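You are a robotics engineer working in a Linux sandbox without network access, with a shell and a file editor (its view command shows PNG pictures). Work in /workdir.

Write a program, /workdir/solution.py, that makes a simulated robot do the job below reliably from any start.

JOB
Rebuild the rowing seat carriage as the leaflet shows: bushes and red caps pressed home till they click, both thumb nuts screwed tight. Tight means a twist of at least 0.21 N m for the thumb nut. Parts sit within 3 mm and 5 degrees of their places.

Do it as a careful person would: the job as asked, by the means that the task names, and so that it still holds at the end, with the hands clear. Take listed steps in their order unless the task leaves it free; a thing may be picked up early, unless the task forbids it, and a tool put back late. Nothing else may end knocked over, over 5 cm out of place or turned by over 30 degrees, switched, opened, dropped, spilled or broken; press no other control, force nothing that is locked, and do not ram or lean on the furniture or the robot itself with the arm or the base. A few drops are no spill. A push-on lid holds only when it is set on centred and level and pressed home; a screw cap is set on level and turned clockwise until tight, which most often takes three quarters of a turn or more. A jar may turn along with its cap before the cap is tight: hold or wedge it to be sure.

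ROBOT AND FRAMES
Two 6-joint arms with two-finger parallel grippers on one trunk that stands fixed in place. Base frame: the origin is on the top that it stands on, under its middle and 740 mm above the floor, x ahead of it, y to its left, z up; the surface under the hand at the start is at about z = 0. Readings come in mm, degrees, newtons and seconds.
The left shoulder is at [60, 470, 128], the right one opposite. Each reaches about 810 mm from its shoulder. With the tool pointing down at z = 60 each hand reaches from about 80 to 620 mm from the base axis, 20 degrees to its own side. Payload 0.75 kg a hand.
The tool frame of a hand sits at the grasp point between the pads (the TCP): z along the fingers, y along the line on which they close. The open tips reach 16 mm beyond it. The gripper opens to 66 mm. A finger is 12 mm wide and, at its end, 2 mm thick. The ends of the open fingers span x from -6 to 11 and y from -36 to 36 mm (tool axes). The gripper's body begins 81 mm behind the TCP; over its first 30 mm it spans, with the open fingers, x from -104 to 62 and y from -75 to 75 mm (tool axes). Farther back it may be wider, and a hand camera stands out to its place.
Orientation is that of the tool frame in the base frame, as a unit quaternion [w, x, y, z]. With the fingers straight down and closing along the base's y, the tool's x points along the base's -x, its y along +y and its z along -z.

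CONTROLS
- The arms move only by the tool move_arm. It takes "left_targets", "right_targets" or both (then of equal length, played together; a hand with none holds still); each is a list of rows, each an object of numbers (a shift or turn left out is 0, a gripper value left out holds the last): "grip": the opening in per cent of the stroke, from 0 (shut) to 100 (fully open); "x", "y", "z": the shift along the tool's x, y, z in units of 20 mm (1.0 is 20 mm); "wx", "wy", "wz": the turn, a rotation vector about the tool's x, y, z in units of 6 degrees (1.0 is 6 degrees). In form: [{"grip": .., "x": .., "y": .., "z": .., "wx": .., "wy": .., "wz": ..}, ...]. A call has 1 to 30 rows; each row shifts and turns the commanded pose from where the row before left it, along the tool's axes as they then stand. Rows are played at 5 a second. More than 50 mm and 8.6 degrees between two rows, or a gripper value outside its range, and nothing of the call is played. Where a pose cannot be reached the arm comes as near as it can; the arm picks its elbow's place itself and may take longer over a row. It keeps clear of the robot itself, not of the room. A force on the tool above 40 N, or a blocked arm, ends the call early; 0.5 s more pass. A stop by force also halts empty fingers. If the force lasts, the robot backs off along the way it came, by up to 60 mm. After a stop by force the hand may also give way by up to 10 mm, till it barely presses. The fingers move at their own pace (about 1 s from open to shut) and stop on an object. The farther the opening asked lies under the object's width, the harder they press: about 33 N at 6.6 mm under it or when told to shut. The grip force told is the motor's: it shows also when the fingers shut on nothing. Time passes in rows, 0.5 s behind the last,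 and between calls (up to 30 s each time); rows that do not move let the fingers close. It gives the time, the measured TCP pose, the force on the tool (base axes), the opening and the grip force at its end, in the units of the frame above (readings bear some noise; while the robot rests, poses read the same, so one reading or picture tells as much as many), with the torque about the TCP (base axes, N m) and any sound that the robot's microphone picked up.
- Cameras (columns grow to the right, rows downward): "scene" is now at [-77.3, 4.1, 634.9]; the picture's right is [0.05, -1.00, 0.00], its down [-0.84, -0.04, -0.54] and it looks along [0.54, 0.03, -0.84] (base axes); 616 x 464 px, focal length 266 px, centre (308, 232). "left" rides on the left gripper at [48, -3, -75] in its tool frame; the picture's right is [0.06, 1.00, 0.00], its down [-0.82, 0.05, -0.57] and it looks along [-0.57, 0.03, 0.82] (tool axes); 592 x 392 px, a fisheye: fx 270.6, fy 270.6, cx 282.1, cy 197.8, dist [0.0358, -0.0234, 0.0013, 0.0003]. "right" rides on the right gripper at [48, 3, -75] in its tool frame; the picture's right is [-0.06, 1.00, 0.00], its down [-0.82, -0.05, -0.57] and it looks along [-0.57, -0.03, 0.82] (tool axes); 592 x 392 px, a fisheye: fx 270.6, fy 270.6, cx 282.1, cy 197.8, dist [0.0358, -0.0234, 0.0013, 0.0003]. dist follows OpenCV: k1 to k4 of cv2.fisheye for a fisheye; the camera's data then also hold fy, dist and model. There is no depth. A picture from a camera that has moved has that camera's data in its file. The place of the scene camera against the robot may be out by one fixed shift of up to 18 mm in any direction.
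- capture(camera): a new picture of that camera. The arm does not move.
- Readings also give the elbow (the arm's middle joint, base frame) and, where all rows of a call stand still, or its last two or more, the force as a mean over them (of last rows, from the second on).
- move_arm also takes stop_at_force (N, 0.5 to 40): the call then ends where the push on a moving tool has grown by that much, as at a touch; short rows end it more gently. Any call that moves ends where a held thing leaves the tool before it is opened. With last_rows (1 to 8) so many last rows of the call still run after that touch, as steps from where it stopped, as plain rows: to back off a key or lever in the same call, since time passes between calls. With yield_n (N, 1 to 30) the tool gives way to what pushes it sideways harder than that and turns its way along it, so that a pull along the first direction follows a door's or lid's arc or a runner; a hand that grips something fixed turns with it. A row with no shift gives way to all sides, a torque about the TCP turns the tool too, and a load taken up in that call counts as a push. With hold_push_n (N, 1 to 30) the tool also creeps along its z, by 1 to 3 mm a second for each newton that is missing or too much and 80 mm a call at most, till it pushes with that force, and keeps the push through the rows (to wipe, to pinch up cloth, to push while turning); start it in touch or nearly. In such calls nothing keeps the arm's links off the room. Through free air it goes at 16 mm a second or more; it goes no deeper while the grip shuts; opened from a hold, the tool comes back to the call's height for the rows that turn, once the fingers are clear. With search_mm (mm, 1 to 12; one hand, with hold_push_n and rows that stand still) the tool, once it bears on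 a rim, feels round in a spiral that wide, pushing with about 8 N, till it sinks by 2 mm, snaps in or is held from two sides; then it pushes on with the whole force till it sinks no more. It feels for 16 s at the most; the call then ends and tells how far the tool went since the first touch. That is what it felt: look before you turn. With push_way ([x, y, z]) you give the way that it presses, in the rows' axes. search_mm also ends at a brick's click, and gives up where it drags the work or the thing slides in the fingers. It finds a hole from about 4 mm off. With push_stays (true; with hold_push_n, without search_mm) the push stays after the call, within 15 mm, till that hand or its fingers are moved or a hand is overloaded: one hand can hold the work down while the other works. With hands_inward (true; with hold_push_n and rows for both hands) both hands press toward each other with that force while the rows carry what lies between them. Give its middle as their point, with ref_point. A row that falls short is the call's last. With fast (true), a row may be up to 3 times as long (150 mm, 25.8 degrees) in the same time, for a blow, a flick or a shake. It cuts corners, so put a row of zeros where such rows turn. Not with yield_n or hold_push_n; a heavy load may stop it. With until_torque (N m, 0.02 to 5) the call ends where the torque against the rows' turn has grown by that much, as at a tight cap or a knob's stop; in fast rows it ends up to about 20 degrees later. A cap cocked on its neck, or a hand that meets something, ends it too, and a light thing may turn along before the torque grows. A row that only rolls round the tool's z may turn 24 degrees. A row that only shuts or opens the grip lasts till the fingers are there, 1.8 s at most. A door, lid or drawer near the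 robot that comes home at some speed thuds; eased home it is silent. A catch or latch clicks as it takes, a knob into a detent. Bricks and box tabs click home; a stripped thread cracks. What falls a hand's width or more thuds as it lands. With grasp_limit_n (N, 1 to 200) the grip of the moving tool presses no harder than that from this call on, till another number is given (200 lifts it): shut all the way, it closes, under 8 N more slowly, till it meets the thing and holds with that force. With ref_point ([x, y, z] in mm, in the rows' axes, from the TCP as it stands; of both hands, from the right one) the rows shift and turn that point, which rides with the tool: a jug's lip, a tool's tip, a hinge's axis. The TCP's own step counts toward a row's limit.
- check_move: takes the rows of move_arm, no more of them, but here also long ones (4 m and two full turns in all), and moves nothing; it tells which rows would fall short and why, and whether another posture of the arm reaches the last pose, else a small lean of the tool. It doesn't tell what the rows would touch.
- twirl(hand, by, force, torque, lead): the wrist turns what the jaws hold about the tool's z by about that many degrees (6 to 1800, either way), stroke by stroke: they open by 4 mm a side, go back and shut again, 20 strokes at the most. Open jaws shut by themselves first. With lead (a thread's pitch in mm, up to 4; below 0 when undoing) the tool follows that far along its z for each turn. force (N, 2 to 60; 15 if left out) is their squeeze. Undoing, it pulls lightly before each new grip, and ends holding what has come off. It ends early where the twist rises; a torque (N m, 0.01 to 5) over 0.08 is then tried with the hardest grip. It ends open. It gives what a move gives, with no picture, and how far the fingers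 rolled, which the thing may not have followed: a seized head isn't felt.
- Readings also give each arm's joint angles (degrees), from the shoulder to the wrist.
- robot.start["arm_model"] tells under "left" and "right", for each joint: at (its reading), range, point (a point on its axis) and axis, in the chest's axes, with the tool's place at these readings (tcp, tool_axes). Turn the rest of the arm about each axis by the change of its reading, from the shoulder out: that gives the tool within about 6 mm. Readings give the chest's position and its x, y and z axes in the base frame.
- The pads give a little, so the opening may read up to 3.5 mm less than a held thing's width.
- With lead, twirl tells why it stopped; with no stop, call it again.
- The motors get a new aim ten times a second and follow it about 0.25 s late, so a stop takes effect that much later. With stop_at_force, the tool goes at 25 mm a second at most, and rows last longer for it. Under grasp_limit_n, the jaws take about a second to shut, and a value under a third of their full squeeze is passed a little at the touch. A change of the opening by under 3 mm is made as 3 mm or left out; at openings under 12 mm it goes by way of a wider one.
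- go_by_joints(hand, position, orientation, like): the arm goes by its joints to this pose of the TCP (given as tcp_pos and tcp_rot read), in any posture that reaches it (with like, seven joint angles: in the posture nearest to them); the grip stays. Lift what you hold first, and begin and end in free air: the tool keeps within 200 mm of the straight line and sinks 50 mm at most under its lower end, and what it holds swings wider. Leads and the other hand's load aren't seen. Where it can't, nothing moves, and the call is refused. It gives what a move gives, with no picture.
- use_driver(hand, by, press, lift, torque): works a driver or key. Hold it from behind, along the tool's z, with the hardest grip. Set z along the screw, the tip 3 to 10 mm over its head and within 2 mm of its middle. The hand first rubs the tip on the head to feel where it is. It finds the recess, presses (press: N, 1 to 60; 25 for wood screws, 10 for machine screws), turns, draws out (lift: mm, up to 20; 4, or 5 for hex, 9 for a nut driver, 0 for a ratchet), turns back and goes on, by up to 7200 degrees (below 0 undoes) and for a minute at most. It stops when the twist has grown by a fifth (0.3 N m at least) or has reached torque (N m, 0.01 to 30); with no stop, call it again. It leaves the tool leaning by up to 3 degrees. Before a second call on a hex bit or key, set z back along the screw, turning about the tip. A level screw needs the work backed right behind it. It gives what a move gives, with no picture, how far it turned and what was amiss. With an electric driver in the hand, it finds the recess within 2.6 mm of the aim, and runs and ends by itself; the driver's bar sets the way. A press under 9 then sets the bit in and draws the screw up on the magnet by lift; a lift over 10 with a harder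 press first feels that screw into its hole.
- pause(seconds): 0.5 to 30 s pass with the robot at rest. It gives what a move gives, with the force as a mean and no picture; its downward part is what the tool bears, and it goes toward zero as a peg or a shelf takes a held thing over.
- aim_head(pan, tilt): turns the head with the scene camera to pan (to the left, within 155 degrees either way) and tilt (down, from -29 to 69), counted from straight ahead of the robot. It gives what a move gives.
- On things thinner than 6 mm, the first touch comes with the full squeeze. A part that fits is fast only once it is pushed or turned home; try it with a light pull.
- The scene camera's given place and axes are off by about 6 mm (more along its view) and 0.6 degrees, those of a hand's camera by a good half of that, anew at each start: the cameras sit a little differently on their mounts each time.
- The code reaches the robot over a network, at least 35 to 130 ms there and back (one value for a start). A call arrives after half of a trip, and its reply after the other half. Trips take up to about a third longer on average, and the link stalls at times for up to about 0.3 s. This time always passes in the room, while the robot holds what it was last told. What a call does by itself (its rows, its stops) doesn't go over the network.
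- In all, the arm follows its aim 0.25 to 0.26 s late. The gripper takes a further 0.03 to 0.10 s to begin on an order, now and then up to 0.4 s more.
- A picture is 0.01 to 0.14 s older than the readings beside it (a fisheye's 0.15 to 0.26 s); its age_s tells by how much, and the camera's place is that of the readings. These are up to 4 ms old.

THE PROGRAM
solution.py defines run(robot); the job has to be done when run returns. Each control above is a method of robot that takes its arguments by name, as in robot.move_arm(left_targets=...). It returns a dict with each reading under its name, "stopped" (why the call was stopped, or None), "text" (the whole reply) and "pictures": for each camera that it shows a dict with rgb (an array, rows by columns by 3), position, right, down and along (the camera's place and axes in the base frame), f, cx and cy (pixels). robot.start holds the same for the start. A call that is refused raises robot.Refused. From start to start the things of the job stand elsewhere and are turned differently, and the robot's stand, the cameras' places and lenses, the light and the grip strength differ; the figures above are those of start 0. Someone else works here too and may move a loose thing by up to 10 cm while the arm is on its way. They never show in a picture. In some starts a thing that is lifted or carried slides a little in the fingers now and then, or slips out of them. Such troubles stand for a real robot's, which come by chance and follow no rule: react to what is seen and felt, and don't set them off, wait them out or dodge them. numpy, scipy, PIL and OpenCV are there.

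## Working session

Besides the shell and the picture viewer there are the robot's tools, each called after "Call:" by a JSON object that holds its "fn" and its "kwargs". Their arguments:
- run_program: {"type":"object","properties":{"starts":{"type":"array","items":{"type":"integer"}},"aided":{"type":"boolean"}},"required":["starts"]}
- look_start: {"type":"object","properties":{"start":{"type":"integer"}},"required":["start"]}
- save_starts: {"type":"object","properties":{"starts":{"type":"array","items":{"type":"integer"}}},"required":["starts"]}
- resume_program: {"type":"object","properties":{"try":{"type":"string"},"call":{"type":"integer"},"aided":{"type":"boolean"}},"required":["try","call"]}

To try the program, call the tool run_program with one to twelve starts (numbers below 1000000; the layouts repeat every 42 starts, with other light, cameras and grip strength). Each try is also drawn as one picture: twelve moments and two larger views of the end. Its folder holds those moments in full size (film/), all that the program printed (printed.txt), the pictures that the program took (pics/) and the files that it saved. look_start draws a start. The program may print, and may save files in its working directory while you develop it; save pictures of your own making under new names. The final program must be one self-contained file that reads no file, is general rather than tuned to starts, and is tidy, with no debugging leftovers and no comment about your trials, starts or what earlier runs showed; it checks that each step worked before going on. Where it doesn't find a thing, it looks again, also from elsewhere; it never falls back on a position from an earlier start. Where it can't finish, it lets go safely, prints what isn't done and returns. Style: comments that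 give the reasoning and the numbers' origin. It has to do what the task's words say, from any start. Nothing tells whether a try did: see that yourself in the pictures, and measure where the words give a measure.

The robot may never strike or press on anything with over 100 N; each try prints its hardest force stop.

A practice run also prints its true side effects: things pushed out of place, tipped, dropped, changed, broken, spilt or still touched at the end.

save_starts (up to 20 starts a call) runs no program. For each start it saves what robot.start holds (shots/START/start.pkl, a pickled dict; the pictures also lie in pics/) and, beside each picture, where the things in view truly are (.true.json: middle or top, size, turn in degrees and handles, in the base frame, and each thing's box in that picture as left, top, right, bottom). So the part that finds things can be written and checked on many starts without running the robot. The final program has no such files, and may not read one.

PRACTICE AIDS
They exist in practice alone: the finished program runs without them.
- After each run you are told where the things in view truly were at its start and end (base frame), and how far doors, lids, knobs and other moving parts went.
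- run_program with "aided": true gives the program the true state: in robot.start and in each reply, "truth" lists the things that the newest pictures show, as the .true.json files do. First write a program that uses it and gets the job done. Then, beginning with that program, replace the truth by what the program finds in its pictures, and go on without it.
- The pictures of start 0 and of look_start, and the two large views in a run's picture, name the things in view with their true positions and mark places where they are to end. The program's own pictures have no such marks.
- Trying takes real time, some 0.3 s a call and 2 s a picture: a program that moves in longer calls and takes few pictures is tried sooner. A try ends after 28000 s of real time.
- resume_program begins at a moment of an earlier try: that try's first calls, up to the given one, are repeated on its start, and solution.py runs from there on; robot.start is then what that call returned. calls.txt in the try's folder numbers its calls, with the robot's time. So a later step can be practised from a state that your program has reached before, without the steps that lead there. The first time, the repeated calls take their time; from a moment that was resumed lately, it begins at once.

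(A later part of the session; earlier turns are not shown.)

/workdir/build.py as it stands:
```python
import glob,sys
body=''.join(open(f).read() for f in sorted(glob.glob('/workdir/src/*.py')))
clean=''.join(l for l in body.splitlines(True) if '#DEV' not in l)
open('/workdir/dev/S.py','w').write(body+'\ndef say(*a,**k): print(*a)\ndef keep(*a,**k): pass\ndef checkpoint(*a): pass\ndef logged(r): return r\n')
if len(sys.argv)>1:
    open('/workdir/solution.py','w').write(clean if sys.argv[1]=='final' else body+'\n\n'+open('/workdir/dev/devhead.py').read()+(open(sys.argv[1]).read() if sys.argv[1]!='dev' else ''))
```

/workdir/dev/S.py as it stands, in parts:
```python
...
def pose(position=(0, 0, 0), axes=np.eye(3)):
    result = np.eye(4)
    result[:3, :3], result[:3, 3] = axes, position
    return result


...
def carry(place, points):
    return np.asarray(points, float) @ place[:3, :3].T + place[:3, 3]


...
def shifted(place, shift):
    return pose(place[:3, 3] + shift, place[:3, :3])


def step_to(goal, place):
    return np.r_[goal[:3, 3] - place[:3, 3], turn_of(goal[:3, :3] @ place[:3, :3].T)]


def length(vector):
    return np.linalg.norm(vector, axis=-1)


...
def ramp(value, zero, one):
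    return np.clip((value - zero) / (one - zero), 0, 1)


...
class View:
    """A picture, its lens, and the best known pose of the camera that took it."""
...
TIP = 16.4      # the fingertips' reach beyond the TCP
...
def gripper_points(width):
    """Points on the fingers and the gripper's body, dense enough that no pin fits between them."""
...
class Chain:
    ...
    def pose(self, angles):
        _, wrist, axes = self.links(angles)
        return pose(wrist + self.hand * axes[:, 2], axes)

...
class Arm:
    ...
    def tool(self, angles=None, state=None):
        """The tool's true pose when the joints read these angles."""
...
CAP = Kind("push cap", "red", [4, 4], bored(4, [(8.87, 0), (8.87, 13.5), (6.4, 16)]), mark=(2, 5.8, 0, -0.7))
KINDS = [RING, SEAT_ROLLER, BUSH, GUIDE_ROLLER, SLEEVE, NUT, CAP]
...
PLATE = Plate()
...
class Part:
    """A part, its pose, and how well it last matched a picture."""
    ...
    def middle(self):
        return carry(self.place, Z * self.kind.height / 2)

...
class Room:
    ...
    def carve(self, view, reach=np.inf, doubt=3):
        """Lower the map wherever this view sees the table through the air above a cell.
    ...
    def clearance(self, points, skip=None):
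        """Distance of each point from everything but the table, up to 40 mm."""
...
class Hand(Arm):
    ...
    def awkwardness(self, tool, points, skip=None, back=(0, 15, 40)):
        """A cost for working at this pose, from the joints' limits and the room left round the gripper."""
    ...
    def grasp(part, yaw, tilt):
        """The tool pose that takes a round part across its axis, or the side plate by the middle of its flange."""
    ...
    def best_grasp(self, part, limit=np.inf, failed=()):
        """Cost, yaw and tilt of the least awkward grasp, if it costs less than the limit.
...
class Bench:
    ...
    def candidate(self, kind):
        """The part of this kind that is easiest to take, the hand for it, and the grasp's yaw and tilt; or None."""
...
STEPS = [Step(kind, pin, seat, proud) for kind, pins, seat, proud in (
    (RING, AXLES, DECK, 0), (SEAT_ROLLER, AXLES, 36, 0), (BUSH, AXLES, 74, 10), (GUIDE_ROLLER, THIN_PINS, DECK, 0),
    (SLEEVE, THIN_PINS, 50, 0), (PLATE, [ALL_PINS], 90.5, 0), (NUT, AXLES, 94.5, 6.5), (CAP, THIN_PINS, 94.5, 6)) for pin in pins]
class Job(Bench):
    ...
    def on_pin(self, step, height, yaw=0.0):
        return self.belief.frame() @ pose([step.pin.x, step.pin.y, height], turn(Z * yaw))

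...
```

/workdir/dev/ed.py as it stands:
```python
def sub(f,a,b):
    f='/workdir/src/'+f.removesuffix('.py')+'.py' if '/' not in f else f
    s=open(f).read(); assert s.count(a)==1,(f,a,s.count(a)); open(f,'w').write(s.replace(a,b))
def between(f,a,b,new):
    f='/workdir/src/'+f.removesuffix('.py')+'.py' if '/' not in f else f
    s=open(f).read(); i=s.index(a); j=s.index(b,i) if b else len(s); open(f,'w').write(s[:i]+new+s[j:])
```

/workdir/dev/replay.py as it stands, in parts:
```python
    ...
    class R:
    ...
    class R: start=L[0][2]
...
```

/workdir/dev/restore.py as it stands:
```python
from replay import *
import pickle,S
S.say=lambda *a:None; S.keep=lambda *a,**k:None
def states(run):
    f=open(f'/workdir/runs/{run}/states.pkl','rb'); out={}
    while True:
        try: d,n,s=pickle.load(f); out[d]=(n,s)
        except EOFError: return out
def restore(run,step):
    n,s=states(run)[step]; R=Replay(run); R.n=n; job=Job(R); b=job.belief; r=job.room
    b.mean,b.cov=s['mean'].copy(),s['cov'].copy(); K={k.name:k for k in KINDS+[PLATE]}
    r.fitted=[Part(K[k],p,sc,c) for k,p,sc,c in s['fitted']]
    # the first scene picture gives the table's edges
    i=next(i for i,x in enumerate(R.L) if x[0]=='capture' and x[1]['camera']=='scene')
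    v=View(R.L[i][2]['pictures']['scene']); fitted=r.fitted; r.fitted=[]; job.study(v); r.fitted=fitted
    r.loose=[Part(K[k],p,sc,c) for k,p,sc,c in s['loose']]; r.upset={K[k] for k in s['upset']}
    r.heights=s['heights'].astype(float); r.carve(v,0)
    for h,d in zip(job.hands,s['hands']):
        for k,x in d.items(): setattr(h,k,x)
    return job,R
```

View /workdir/tmp/a.png

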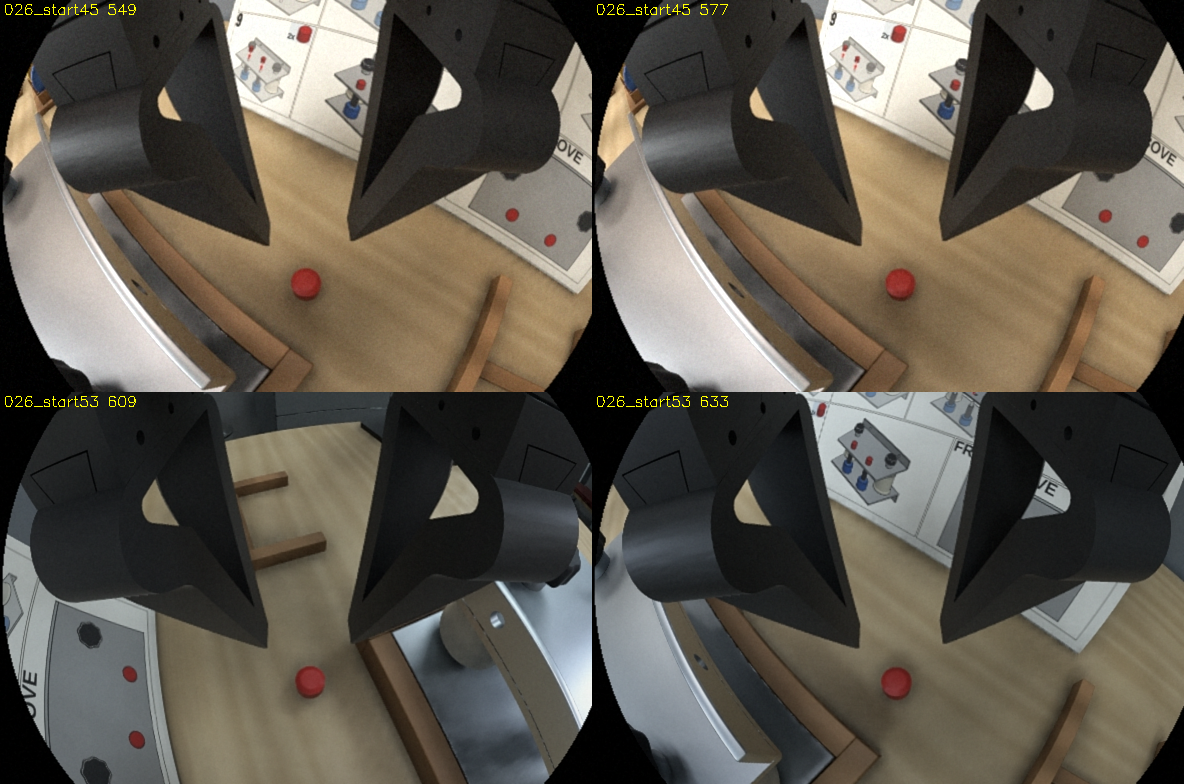

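```bash
cd /workdir/dev; cp S.py S_old.py; python3 - <<'E'
from ed import sub
sub('30_arm','''    """Points on the fingers and the gripper's body, dense enough that no pin fits between them."""
    points = []
    for z in np.arange(TIP, -81, -7.5):''','''    """Points on the fingers and the gripper's body, dense enough that no pin or flange fits between them."""
    points = []
    for z in np.arange(TIP, -71, -7.5):''')
sub('30_arm','''    # The rail, the two cameras and the wrist.
    for xs, ys, zs in (((-22, 0, 22), np.linspace(-75, 75, 7), (-81, -111)), ((38, 62), (-15, 15), (-68, -100)),
                       ((-104, -80, -55), (-35, 0, 35), (-92, -135)), ((-40, 40), (-40, 40), (-160, -220))):''',
'''    # The rail's face and back, the two cameras' faces and backs, and the wrist.
    for xs, ys, zs in ((range(-24, 25, 8), np.linspace(-75, 75, 19), [-71]), ((-24, 24), range(-75, 76, 25), (-90, -111)),
                       (range(38, 63, 8), np.linspace(-15, 15, 5), [-67]), ((38, 62), (-15, 15), [-100]),
                       (range(-104, -53, 10), range(-35, 36, 10), [-88]), ((-104, -80, -55), (-35, 0, 35), [-135]),
                       ((-40, 40), (-40, 40), (-160, -220))):''')
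sub('60_hand','''roll + (max(12 - gap, 0) / 5) ** 2''','''roll + (max(12 - gap, 0) / 5) ** 2 + 8 * ramp(gap, 4, 1)''')
sub('60_hand','''        A grasp costs more for each of the failed tool poses that it is turned like.''','''        A grasp costs more for each of the failed tool poses that it is turned like, or only tilted like.''')
sub('60_hand','''            cost += self.awkwardness(tool, points, part) + 8 * sum(length(step_to(tool, other)[3:]) < 20 for other in failed)
''','''            cost += self.awkwardness(tool, points, part) + sum(
                6 * (length(step_to(tool, other)[3:]) < 20) + 2 * (length(tool[:3, 2] - other[:3, 2]) < 0.15) for other in failed)
''')
E
cd ..; python3 build.py; cd dev; cat > t92.py <<'E'
import sys,time,pickle,glob,os,importlib
import numpy as np
mod=sys.argv[1]
if mod!='S': sys.modules['S']=importlib.import_module(mod)
from restore import *
out={}
for d in sorted(glob.glob('/workdir/runs/026_start*')):
    run=os.path.basename(d); job,R=restore(run,0); r=job.room; b=job.belief; K={k.name:k for k in KINDS+[PLATE]}
    i=next(i for i,x in enumerate(R.L) if x[0]=='capture' and x[1]['camera']=='scene'); v=View(R.L[i][2]['pictures']['scene'])
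    for step,(n,s) in states(run).items():
        if STEPS[step].kind is PLATE: continue
        b.mean,b.cov=s['mean'].copy(),s['cov'].copy()
        r.fitted=[Part(K[k],p,sc,c) for k,p,sc,c in s['fitted']]; r.loose=[Part(K[k],p,sc,c) for k,p,sc,c in s['loose']]
        r.heights=s['heights'].astype(float); r.carve(v,0)
        if step==14 and run[-2:]=='45': r.loose.append(Part(CAP,pose([435,-156,0])))
        t=time.time(); c=job.candidate(STEPS[step].kind); t=time.time()-t
        st=STEPS[step]; h=job.right; part=Part(st.kind,job.on_pin(st,st.seat))
        cost=lambda y:h.awkwardness(h.grasp(part,y,0),gripper_points(round(st.kind.opening)),st.pin,(0,25,st.pin.top-st.seat+20))
        out[run,step]=(None if c is None else (c[1].hand,c[0].middle.round(),round(c[2]),c[3],round(c[1].best_grasp(c[0])[0],1)),t,min(cost(y) for y in range(0,360,15)))
pickle.dump(out,open(f'/workdir/tmp/c_{mod}.pkl','wb'))
E
(python3 t92.py S_old &  python3 t92.py S; wait); python3 - <<'E'
import pickle,numpy as np
a,b=(pickle.load(open(f'/workdir/tmp/c_{m}.pkl','rb')) for m in('S_old','S'))
for k in a:
    x,y=a[k],b[k]
    if x[0] is None or y[0] is None: print(k,x[0],y[0]); continue
    if x[0][0]!=y[0][0] or x[0][3]!=y[0][3] or y[0][4]>2 or y[2]>2: print(k,x[0],y[0],round(x[2],1),round(y[2],1))
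print([np.mean([v[1] for v in d.values()]) for d in(a,b)],[np.max([v[1] for v in d.values()]) for d in(a,b)])
E
```

```text
('026_start38', 0) ('left', array([445., 203.,   4.]), -35, 0, np.float64(0.0)) ('left', array([160., 134.,   4.]), -73, 0, np.float64(0.0)) 4.4 11.1
('026_start38', 1) ('left', array([162., 134.,   4.]), -73, 0, np.float64(0.0)) ('left', array([162., 134.,   4.]), -73, 0, np.float64(0.0)) 4.4 11.1
('026_start38', 5) ('left', array([594., 170.,   8.]), 91, -24, np.float64(4.8)) ('left', array([594., 170.,   8.]), 91, -24, np.float64(4.8)) 0.0 0.0
('026_start38', 6) ('left', array([319., 294.,  11.]), -139, 0, np.float64(1.3)) ('left', array([319., 294.,  11.]), -124, 0, np.float64(2.2)) 1.1 1.1
('026_start38', 7) ('left', array([319., 294.,  11.]), -139, 0, np.float64(1.3)) ('left', array([319., 294.,  11.]), -124, 0, np.float64(2.2)) 1.3 1.3
('026_start38', 13) ('right', array([  66., -217.,    8.]), 89, 0, np.float64(0.0)) ('right', array([  66., -217.,    8.]), 89, 0, np.float64(0.0)) 2.6 2.6
('026_start38', 14) ('right', array([ 135., -176.,    8.]), 61, 0, np.float64(0.1)) ('right', array([ 135., -176.,    8.]), 1, 0, np.float64(0.4)) 2.6 2.6
('026_start41', 0) ('right', array([148.,   8.,   4.]), 80, 0, np.float64(0.0)) ('right', array([148.,   8.,   4.]), 80, 0, np.float64(0.0)) 4.4 11.1
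('026_start41', 1) ('left', array([405., 137.,   4.]), -44, 0, np.float64(0.0)) ('left', array([405., 137.,   4.]), -44, 0, np.float64(0.0)) 4.4 11.1
('026_start41', 3) ('right', array([ 142., -202.,   25.]), 150, -40, np.float64(5.7)) ('right', array([ 142., -202.,   25.]), 150, -40, np.float64(5.7)) 0.2 0.2
('026_start41', 13) ('right', array([  73., -113.,    8.]), 88, 0, np.float64(0.0)) ('right', array([  73., -113.,    8.]), 88, 0, np.float64(0.0)) 2.6 2.6
('026_start41', 14) ('right', array([ 384., -324.,    8.]), -36, 0, np.float64(0.6)) ('right', array([ 384., -324.,    8.]), -36, 0, np.float64(0.6)) 2.6 2.6
('026_start42', 0) ('right', array([254.,  74.,   4.]), 70, 0, np.float64(0.6)) ('right', array([254.,  74.,   4.]), 70, 0, np.float64(0.6)) 4.4 11.1
('026_start42', 1) ('right', array([322.,  54.,   4.]), -87, 0, np.float64(2.4)) ('right', array([322.,  54.,   4.]), -87, 0, np.float64(4.6)) 4.4 11.1
('026_start42', 7) ('right', array([454.,   2.,  11.]), 50, 12, np.float64(3.6)) ('right', array([454.,   2.,  11.]), 50, 12, np.float64(3.6)) 1.3 1.3
('026_start42', 13) ('right', array([ 168., -319.,    8.]), 54, 0, np.float64(0.0)) ('right', array([ 168., -319.,    8.]), 54, 0, np.float64(0.0)) 2.6 2.6
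('026_start42', 14) ('right', array([196., -66.,   8.]), 71, 0, np.float64(1.1)) ('right', array([196., -66.,   8.]), 146, 0, np.float64(3.7)) 2.6 2.6
('026_start45', 0) ('right', array([156., -42.,   4.]), 77, 0, np.float64(0.0)) ('right', array([156., -42.,   4.]), 77, 0, np.float64(0.0)) 4.4 11.1
('026_start45', 1) ('left', array([337.,  93.,   4.]), 6, 0, np.float64(0.3)) ('left', array([337.,  93.,   4.]), 6, 0, np.float64(0.3)) 4.4 11.1
('026_start45', 5) ('right', array([449., -34.,   8.]), 213, 0, np.float64(2.6)) ('right', array([449., -34.,   8.]), 213, 0, np.float64(2.6)) 0.0 0.0
('026_start45', 13) ('right', array([ 305., -442.,    8.]), 7, 0, np.float64(0.0)) ('right', array([ 305., -442.,    8.]), 7, 0, np.float64(0.0)) 2.6 2.6
('026_start45', 14) ('right', array([ 435., -156.,    8.]), 40, 0, np.float64(1.8)) ('right', array([ 435., -156.,    8.]), -50, -12, np.float64(4.0)) 2.6 2.6
('026_start47', 0) ('right', array([132.,  28.,   4.]), 82, 0, np.float64(0.0)) ('right', array([132.,  28.,   4.]), 82, 0, np.float64(0.0)) 4.4 11.1
('026_start47', 1) ('left', array([127., 286.,   4.]), -70, 0, np.float64(0.0)) ('left', array([127., 286.,   4.]), -70, 0, np.float64(0.0)) 4.4 11.1
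('026_start47', 3) ('left', array([405., 110.,  25.]), 14, 0, np.float64(2.0)) ('left', array([405., 110.,  25.]), -166, 12, np.float64(7.4)) 0.2 0.2
('026_start47', 12) ('right', array([464.,  18.,  12.]), 80, 24, np.float64(4.5)) ('right', array([464.,  18.,  12.]), 80, 24, np.float64(4.5)) 0.0 0.0
('026_start47', 13) ('right', array([ 114., -297.,    8.]), 73, 0, np.float64(0.0)) ('right', array([ 114., -297.,    8.]), 73, 0, np.float64(0.0)) 2.6 2.6
('026_start47', 14) ('right', array([ 557., -342.,    8.]), -106, 0, np.float64(3.3)) ('right', array([ 557., -342.,    8.]), -76, -12, np.float64(4.1)) 2.6 2.6
('026_start49', 0) ('right', array([195., -34.,   4.]), 43, 0, np.float64(0.2)) ('right', array([195., -34.,   4.]), 43, 0, np.float64(0.2)) 4.4 11.1
('026_start49', 1) ('left', array([374., 256.,   4.]), -34, 0, np.float64(0.0)) ('left', array([374., 256.,   4.]), -34, 0, np.float64(0.0)) 4.4 11.1
('026_start49', 3) ('right', array([449.,  -4.,  25.]), -10, 24, np.float64(9.3)) ('left', array([449.,  -4.,  25.]), -6, 24, np.float64(7.7)) 0.2 0.2
('026_start49', 7) ('left', array([614., 272.,  11.]), -20, 12, np.float64(3.6)) ('left', array([614., 272.,  11.]), -20, 12, np.float64(3.6)) 1.3 1.3
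('026_start49', 13) ('right', array([ 174., -306.,    8.]), 55, 0, np.float64(0.0)) ('right', array([ 174., -306.,    8.]), 55, 0, np.float64(0.0)) 2.6 2.6
('026_start49', 14) ('right', array([ 238., -498.,    8.]), -9, 0, np.float64(0.0)) ('right', array([ 238., -498.,    8.]), -9, 0, np.float64(0.0)) 2.6 2.6
('026_start50', 0) ('left', array([353., 220.,   4.]), -41, 0, np.float64(0.0)) ('left', array([353., 220.,   4.]), -41, 0, np.float64(0.0)) 4.4 11.1
('026_start50', 1) ('left', array([469.,  66.,   4.]), -60, 0, np.float64(0.6)) ('left', array([469.,  66.,   4.]), -60, 0, np.float64(0.6)) 4.4 11.1
('026_start50', 3) ('right', array([ 475., -104.,   25.]), 131, 0, np.float64(3.1)) ('right', array([ 475., -104.,   25.]), 146, 0, np.float64(3.7)) 0.2 0.2
('026_start50', 5) ('left', array([624., 211.,   8.]), -25, 24, np.float64(4.2)) ('left', array([624., 211.,   8.]), -25, 24, np.float64(4.2)) 0.0 0.0
('026_start50', 9) ('right', array([324.,  37.,  20.]), 92, 0, np.float64(3.4)) ('right', array([324.,  37.,  20.]), 92, 0, np.float64(3.8)) 0.0 0.0
('026_start50', 12) None None
('026_start50', 13) ('right', array([ 202., -238.,    8.]), 59, 0, np.float64(0.0)) ('right', array([ 202., -238.,    8.]), 59, 0, np.float64(0.0)) 2.6 2.6
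('026_start50', 14) ('right', array([ 367., -426.,    8.]), 23, 0, np.float64(0.1)) ('right', array([ 367., -426.,    8.]), 23, 0, np.float64(0.1)) 2.6 2.6
('026_start51', 0) ('right', array([292.,  52.,   4.]), 96, 0, np.float64(1.2)) ('right', array([292.,  52.,   4.]), 96, 0, np.float64(1.2)) 4.4 11.1
('026_start51', 1) ('left', array([278., 151.,   4.]), -56, 0, np.float64(0.0)) ('left', array([278., 151.,   4.]), -56, 0, np.float64(0.0)) 4.4 11.1
('026_start51', 3) ('right', array([470.,  -1.,  25.]), 64, 24, np.float64(5.0)) ('right', array([470.,  -1.,  25.]), 64, 24, np.float64(5.0)) 0.2 0.2
('026_start51', 12) ('right', array([ 630., -322.,   12.]), -105, -24, np.float64(5.0)) ('right', array([ 630., -322.,   12.]), -105, -24, np.float64(5.0)) 0.1 0.1
('026_start51', 13) ('right', array([ 486., -210.,    8.]), 31, 0, np.float64(0.0)) ('right', array([ 486., -210.,    8.]), 31, 0, np.float64(0.0)) 2.6 2.6
('026_start51', 14) ('right', array([  78., -165.,    8.]), 87, 0, np.float64(0.0)) ('right', array([  78., -165.,    8.]), 87, 0, np.float64(0.0)) 2.6 2.6
('026_start52', 0) ('right', array([142., -94.,   4.]), 78, 0, np.float64(0.0)) ('right', array([142., -94.,   4.]), 78, 0, np.float64(0.0)) 4.4 11.1
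('026_start52', 1) ('right', array([142., -93.,   4.]), 78, 0, np.float64(0.0)) ('right', array([142., -93.,   4.]), 78, 0, np.float64(0.0)) 4.4 11.1
('026_start52', 3) ('right', array([448., -14.,  25.]), 170, -12, np.float64(4.9)) ('right', array([448., -14.,  25.]), 170, -12, np.float64(4.9)) 0.2 0.2
('026_start52', 5) ('left', array([625., 169.,   8.]), -28, 24, np.float64(4.2)) ('left', array([625., 169.,   8.]), -28, 24, np.float64(4.2)) 0.0 0.0
('026_start52', 11) ('right', array([ 105., -343.,   12.]), 71, -24, np.float64(4.6)) ('right', array([ 105., -343.,   12.]), 71, -24, np.float64(4.6)) 0.1 0.1
('026_start52', 12) None None
('026_start52', 13) ('right', array([ 258., -331.,    8.]), 35, 0, np.float64(0.0)) ('right', array([ 258., -331.,    8.]), 35, 0, np.float64(0.0)) 2.6 2.6
('026_start52', 14) ('right', array([ 175., -357.,    8.]), 45, 0, np.float64(0.1)) ('right', array([ 175., -357.,    8.]), 45, 0, np.float64(0.3)) 2.6 2.6
('026_start53', 0) ('right', array([119.,  25.,   4.]), 68, 0, np.float64(0.1)) ('right', array([119.,  25.,   4.]), 68, 0, np.float64(0.1)) 4.4 11.1
('026_start53', 1) ('left', array([125., 266.,   4.]), -72, 0, np.float64(0.0)) ('left', array([125., 266.,   4.]), -72, 0, np.float64(0.0)) 4.4 11.1
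('026_start53', 13) ('right', array([  87., -339.,    8.]), 78, -12, np.float64(3.6)) ('right', array([  87., -339.,    8.]), 78, -12, np.float64(3.6)) 2.6 2.6
('026_start53', 14) ('right', array([ 378., -167.,    8.]), -46, -12, np.float64(4.1)) ('right', array([ 378., -167.,    8.]), -46, -12, np.float64(4.1)) 2.6 2.6
('026_start54', 0) ('left', array([457., 178.,   4.]), -51, 0, np.float64(0.1)) ('left', array([457., 178.,   4.]), -51, 0, np.float64(0.1)) 4.4 11.1
('026_start54', 1) ('left', array([314., 317.,   4.]), -91, 0, np.float64(0.3)) ('left', array([314., 317.,   4.]), -91, 0, np.float64(0.3)) 4.4 11.1
('026_start54', 13) ('right', array([ 262., -329.,    8.]), 35, 0, np.float64(0.0)) ('right', array([ 262., -329.,    8.]), 35, 0, np.float64(0.0)) 2.6 2.6
('026_start54', 14) ('right', array([  86., -321.,    8.]), 80, 0, np.float64(0.1)) ('right', array([  86., -321.,    8.]), 80, 0, np.float64(0.3)) 2.6 2.6
('026_start55', 0) ('right', array([470., -74.,   4.]), 89, 0, np.float64(0.3)) ('right', array([470., -74.,   4.]), 134, 0, np.float64(0.5)) 4.4 11.1
('026_start55', 1) ('left', array([374.,  79.,   4.]), -51, 0, np.float64(0.0)) ('left', array([374.,  79.,   4.]), -51, 0, np.float64(0.0)) 4.4 11.1
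('026_start55', 3) None None
('026_start55', 13) ('right', array([ 137., -239.,    8.]), 72, 0, np.float64(0.0)) ('right', array([ 137., -239.,    8.]), 72, 0, np.float64(0.0)) 2.6 2.6
('026_start55', 14) ('right', array([ 304., -354.,    8.]), 25, 0, np.float64(0.0)) ('right', array([ 304., -354.,    8.]), 25, 0, np.float64(0.0)) 2.6 2.6
[np.float64(0.16531631634348914), np.float64(0.18553108828408377)] [np.float64(0.9349465370178223), np.float64(0.9995687007904053)]
```

```bash
cd /workdir; for d in runs/026_start*; do echo "== $d"; grep -h " thread [0-9]\|on axle\|stroke .* True [0-9]\|stroke .* False True" $d/notes.txt | grep -v "True False" | cut -c1-75 | awk '{$1="";$2="";$3="";printf "%s |",$0} /stroke/{print ""}'; done; grep -h "cap at" runs/026_start*/notes.txt | cut -c1-70 | tr '\n' ' '; grep -c "STEP" runs/026_start*/notes.txt | head -1; grep -h "40 N" runs/026_start*/calls.txt | cut -c1-200 | head; cd dev; cat > t93.py <<'E'
from restore import *
for run,pts in (('026_start53',[(381.8,-168),(384,-168)]),('026_start45',[(435.2,-156.8)]),('025_start48',[(426.2,-165.5)])):
    job,R=restore(run,14); h=job.right
    for p in pts:
        part=Part(CAP,pose([*p,0])); job.room.loose=[part]; c=h.best_grasp(part); t=h.grasp(part,*c[1:])
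        print(run,p,c,[round(job.room.clearance(carry(shifted(t,-d*t[:3,2]),gripper_points(30)),part).min(),1) for d in (0,7,15,25,40)])
E
python3 t93.py
```

```text
== runs/026_start38
   thread 100.31 4.57 stopped in row 3 (right hand): the to |   on axle 0.86 [-1.4 -0.4 99. ] |   stroke 1742.82 False True 28.30 40.00 |
   thread 100.56 183.54 None [ 11.9 -71.7 99.6] |   on axle 0.92 [ 0. -0.8 98. ] |   stroke 1743.74 False True 28.30 40.00 |
== runs/026_start41
   thread 101.67 199.61 None [ 15.4 70.1 100.8] |   on axle 0.88 [ 1.6 -0.6 97.8] |   stroke 1737.29 False True 28.40 39.00 |
   thread 100.69 189.84 None [ 15.7 -71.6 100.8] |   on axle 0.71 [ 3.4 2.7 100.7] |   thread 101.19 199.76 None [ 13.3 -72.9 99.3] |   on axle 0.85 [-0.6 -0.6 99. ] |   stroke 1747.74 False True 28.40 40.00 |
== runs/026_start42
   thread 100.66 199.71 None [ 13.3 70.9 100. ] |   on axle 0.74 [ 0.9 -0.8 98.3] |   stroke 1742.87 False True 28.30 39.00 |
   thread 99.93 199.07 None [ 13.2 -70.3 99.1] |   on axle 0.82 [ 0.7 -0.4 100.8] |   stroke 1744.87 False True 28.30 41.00 |
== runs/026_start45
   thread 101.86 199.69 None [ 14.2 70.1 100.5] |   on axle 0.78 [ 1.8 -0.8 99.8] |   stroke 1742.37 False True 28.50 38.00 |
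   thread 100.90 190.49 None [ 12.3 -72. 100.5] |   on axle 0.92 [-0.5 -1.2 98.5] |   stroke 1744.92 False True 28.50 38.00 |
== runs/026_start47
   thread 101.72 200.47 None [ 14.5 71.6 102.1] |   on axle 0.55 [ 2.2 2. 102.1] |   stroke 1944.10 False True 28.30 39.00 |
   thread 100.45 191.99 None [ 14.3 -71.5 99.3] |   on axle 0.93 [-0.2 -0. 98.5] |   stroke 1747.32 False True 28.30 39.00 |
== runs/026_start49
   thread 102.07 199.65 None [ 15.8 71.2 101.3] |   on axle 0.72 [ 1.9 -0.3 101.5] |   stroke 1739.77 False True 28.30 39.00 |
   thread 101.64 120.28 stopped in row 19 (right hand): the |   on axle 1.00 [-0.4 0.1 99.6] |   stroke 1744.72 False True 28.30 38.00 |
== runs/026_start50
   thread 101.02 199.80 None [15.4 70.4 99.3] |   on axle 0.67 [ 1. 0.1 100.2] |   stroke 1742.67 False True 28.50 40.00 |
   thread 99.24 187.32 None [ 12.8 -72. 98.7] |   on axle 0.92 [ 0.2 -1. 98.1] |   stroke 1745.35 False True 28.20 39.00 |
== runs/026_start51
   thread 101.90 199.42 None [ 14.8 71.1 101.1] |   on axle 0.58 [ 1.9 1.4 100.9] |   stroke 1740.93 False True 28.30 41.00 |
   thread 101.77 182.86 None [ 13.8 -71.2 101.2] |   on axle 0.84 [-0.2 -0.4 98.8] |   stroke 1740.90 False True 28.30 40.00 |
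== runs/026_start52
   thread 99.82 199.97 None [16. 69.3 99.2] |   on axle 0.75 [ 0.9 -0.2 98.5] |   stroke 1747.50 False True 28.30 39.00 |
   thread 100.17 199.97 None [ 14.3 -73.2 99.2] |   on axle 0.95 [-0.6 -0.3 98.5] |   stroke 1744.12 False True 28.30 39.00 |
== runs/026_start53
   thread 101.58 199.27 None [ 16. 68.4 100.5] |   on axle 0.66 [ 2.5 -1.1 100.9] |   stroke 1870.21 False True 28.30 47.00 |
   thread 100.87 185.19 None [ 12.4 -73.1 99.5] |   on axle 0.83 [ 0.3 -0.7 98.8] |   stroke 1745.98 False True 28.30 38.00 |
== runs/026_start54
   thread 101.85 200.06 None [ 15.5 68.7 101. ] |   on axle 0.69 [ 0.5 0.4 99. ] |   stroke 1744.48 False True 28.30 38.00 |
   thread 101.64 43.56 stopped in row 7 (right hand): the t |   on axle 0.77 [ 0.8 0.5 98.7] |   stroke 1755.79 False True 28.30 41.00 |
== runs/026_start55
   thread 101.22 200.26 None [ 13.9 71.3 100. ] |   on axle 0.77 [ 0.6 0.3 98.7] |   stroke 1741.05 False True 28.30 39.00 |
   thread 100.75 33.20 stopped in row 7 (right hand): the to |   on axle 0.79 [-0. 3.8 99.2] |   thread 100.19 199.77 None [ 14.3 -71.2 99.3] |   on axle 0.81 [ 0.6 -0.7 98.4] |   stroke 1744.27 False True 28.30 41.00 |
[569 p115 t938]    cap at [-0.8 -1.  98. ] [586 p120 t960]    cap at [-0.7  1.  97.6] [577 p125 t1022]    cap at [  0.6   1.4 105.5] [598 p130 t1058]    cap at [-1.7 -0.  98.3] [550 p110 t884]    cap at [ -0.8  -0.4 102.3] [570 p115 t911]    cap at [-0.9  0.4 97.4] [529 p112 t873]    cap at [ -1.   -1.7 100.3] [566 p118 t917]    cap at [-0.6 -0.3 97.9] [604 p127 t969]    cap at [-0.8  0.2 98.5] [620 p128 t1002]    cap at [ 0.  -0.1 99.5] [639 p133 t1029]    cap at [ -0.5   0.4 100.1] [520 p111 t916]    cap at [  0.5   0.4 104.2] [539 p116 t946]    cap at [-0.6  0.4 96.2] [521 p112 t862]    cap at [-0.8  0.4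 98.8] [546 p118 t898]    cap at [-0.4 -0.  97.6] [544 p119 t938]    cap at [  0.6   0.9 103.1] [565 p124 t968]    cap at [-0.2 -0.2 98.8] [600 p121 t1004]    cap at [ -0.3  -2.  100.7] [566 p121 t938]    cap at [  1.    0.1 103.6] [586 p126 t967]    cap at [-0.7  0.2 97.8] [528 p109 t883]    cap at [-0.3 -0.2 98.4] [546 p114 t908]    cap at [ 0.6  1.8 98.4] runs/026_start38/notes.txt:15
026_start53 (381.8, -168) (np.float64(4.324013566121552), np.float64(-46.809125734226306), -12) [np.float64(8.8), np.float64(13.1), np.float64(14.3), np.float64(19.9), np.float64(24.6)]
026_start53 (384, -168) (np.float64(3.030704237799535), np.float64(-47.00393974061781), 0) [np.float64(4.0), np.float64(4.0), np.float64(4.0), np.float64(4.0), np.float64(11.8)]
026_start45 (435.2, -156.8) (np.float64(3.901753157082259), np.float64(-50.13888357477211), -12) [np.float64(12.9), np.float64(14.0), np.float64(15.3), np.float64(17.1), np.float64(19.8)]
025_start48 (426.2, -165.5) (np.float64(3.27196611907204), np.float64(-50.263732695619176), 0) [np.float64(3.9), np.float64(3.9), np.float64(3.9), np.float64(3.9), np.float64(5.9)]
```

```bash
cd /workdir; sed -i 's/8 \* ramp(gap, 4, 1)/8 * ramp(gap, 5.5, 1)/' src/60_hand.py; for f in src/*.py; do awk -v f=$f 'length>120 && !/#DEV/ {print f":"NR": "length": "$0}' $f; done; cat src/*.py | grep -v '#DEV' | wc; python3 - <<'E'
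import ast,glob,re,collections
src=''.join(l for f in sorted(glob.glob('/workdir/src/*.py')) for l in open(f) if '#DEV' not in l)
t=ast.parse(src)
names=collections.Counter(re.findall(r'[A-Za-z_]\w*',src))
defs=set()
for n in ast.walk(t):
    if isinstance(n,(ast.FunctionDef,ast.ClassDef)): defs.add(n.name)
    if isinstance(n,ast.Name) and isinstance(n.ctx,ast.Store): defs.add(n.id)
    if isinstance(n,ast.Attribute) and isinstance(n.ctx,ast.Store): defs.add(n.attr)
    if isinstance(n,ast.alias): defs.add(n.asname or n.name)
    if isinstance(n,ast.arg): defs.add(n.arg)
print([d for d in defs if names[d]<2])
for f in ast.walk(t):
    if isinstance(f,ast.FunctionDef):
        st={n.id for n in ast.walk(f) if isinstance(n,ast.Name) and isinstance(n.ctx,ast.Store)}|{a.arg for a in f.args.args}
        ld={n.id for n in ast.walk(f) if isinstance(n,ast.Name) and isinstance(n.ctx,ast.Load)}
        if st-ld-{'_','self'}: print(f.name,st-ld-{'_','self'})
at_l={n.attr for n in ast.walk(t) if isinstance(n,ast.Attribute) and isinstance(n.ctx,ast.Load)}
print({n.attr for n in ast.walk(t) if isinstance(n,ast.Attribute) and isinstance(n.ctx,ast.Store)}-at_l)
ld={n.id for n in ast.walk(t) if isinstance(n,ast.Name) and isinstance(n.ctx,ast.Load)}|at_l
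print([n.name for n in ast.walk(t) if isinstance(n,(ast.FunctionDef,ast.ClassDef)) and n.name not in ld])
E
```

```text
src/30_arm.py:30: 122:     for xs, ys, zs in ((range(-24, 25, 8), np.linspace(-75, 75, 19), [-71]), ((-24, 24), range(-75, 76, 25), (-90, -111)),
src/30_arm.py:126: 124:         return unit(wrist * [1, 1, 0]) * (np.clip(out, self.NEAR + 15, np.sqrt(max(reach ** 2 - wrist[2] ** 2, 4e4))) - out)
src/40_things.py:22: 127:         beyond = np.stack([length(points[..., :2]) - self.radius, abs(points[..., 2] - self.height / 2) - self.height / 2], -1)
src/45_parts.py:167: 130:         found.append(max(options, key=lambda option: option[0] + np.interp(option[1][2, 2], [-1, 0, 0.5, 1], [0.05, 0, 0, 0.06])))
src/45_parts.py:179: 123:     return (areas * abs(sample(likeness(view, kind.tint), pixels) - (points[..., 2] > kind.hub))).sum() / (areas.sum() + 1)
src/47_plate.py:36: 122:             entry, leave = np.sort([(end - edges.points) / (eye - edges.points + 1e-9) for end in (box.low, box.high)], 0)
src/50_room.py:85: 121:         things += [(part.place, part.kind) for part in self.fitted if part is not self.lid and part.place[2, 3] >= floor]
src/50_room.py:90: 124:         """Pose and shape of all that has a model, but for one loose part or one pin. Doubtful parts are left to the map."""
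src/50_room.py:94: 125:             things += [(frame, Box([*-PLATE.half, 0], [*PLATE.half, self.lid.place[2, 3]])), (frame @ self.lid.place, PLATE)]
src/50_room.py:139: 124:         wood = cv2.morphologyEx((sample(table, view.project(GROUND)) > 0).astype(np.uint8), cv2.MORPH_OPEN, np.ones((7, 7)))
src/50_room.py:156: 121:         """The largest part with its shadow covers some 8000 square mm of the table; the other job's rack, twice that."""
src/50_room.py:205: 124:             apart = all(length(part.middle[:2] - other.middle[:2]) > part.kind.radius + other.kind.radius for other in seen)
src/50_room.py:222: 124:             around = old.middle + np.vstack([radius * spokes(8) for radius in (0.7 * old.kind.radius, old.kind.radius + 6)])
src/50_room.py:225: 122:             elif sample(view.table, view.project(around)).mean() < 0.9 and all(part.score < old.score for part in rivals):
src/60_hand.py:320: 130:                 6 * (length(step_to(tool, other)[3:]) < 20) + 2 * (length(tool[:3, 2] - other[:3, 2]) < 0.15) for other in failed)
src/70_job.py:100: 133:         for point, aside in [(middle, 70), (middle, -70), *sorted(zip(spots, repeat(0)), key=lambda item: length(item[0] - middle))]:
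src/70_job.py:250: 121:             costs = sorted((hand.awkwardness(tool, points) + (40 - room[index]) / 8, yaw) for yaw, tool in tools.items())
src/70_job.py:284: 130:     (SLEEVE, THIN_PINS, 50, 0), (PLATE, [ALL_PINS], 90.5, 0), (NUT, AXLES, 94.5, 6.5), (CAP, THIN_PINS, 94.5, 6)) for pin in pins]
src/70_job.py:539: 121:         hand.travel(hand.nearest(hand.above(part, tool, max(25, step.pin.top + 20 - part.middle[2]))), step.kind.opening)
   2316   15029  119795
['run', 'on_level']
pick_plate {'cost'}
start_thread {'z'}
set()
['run', 'on_level']
```

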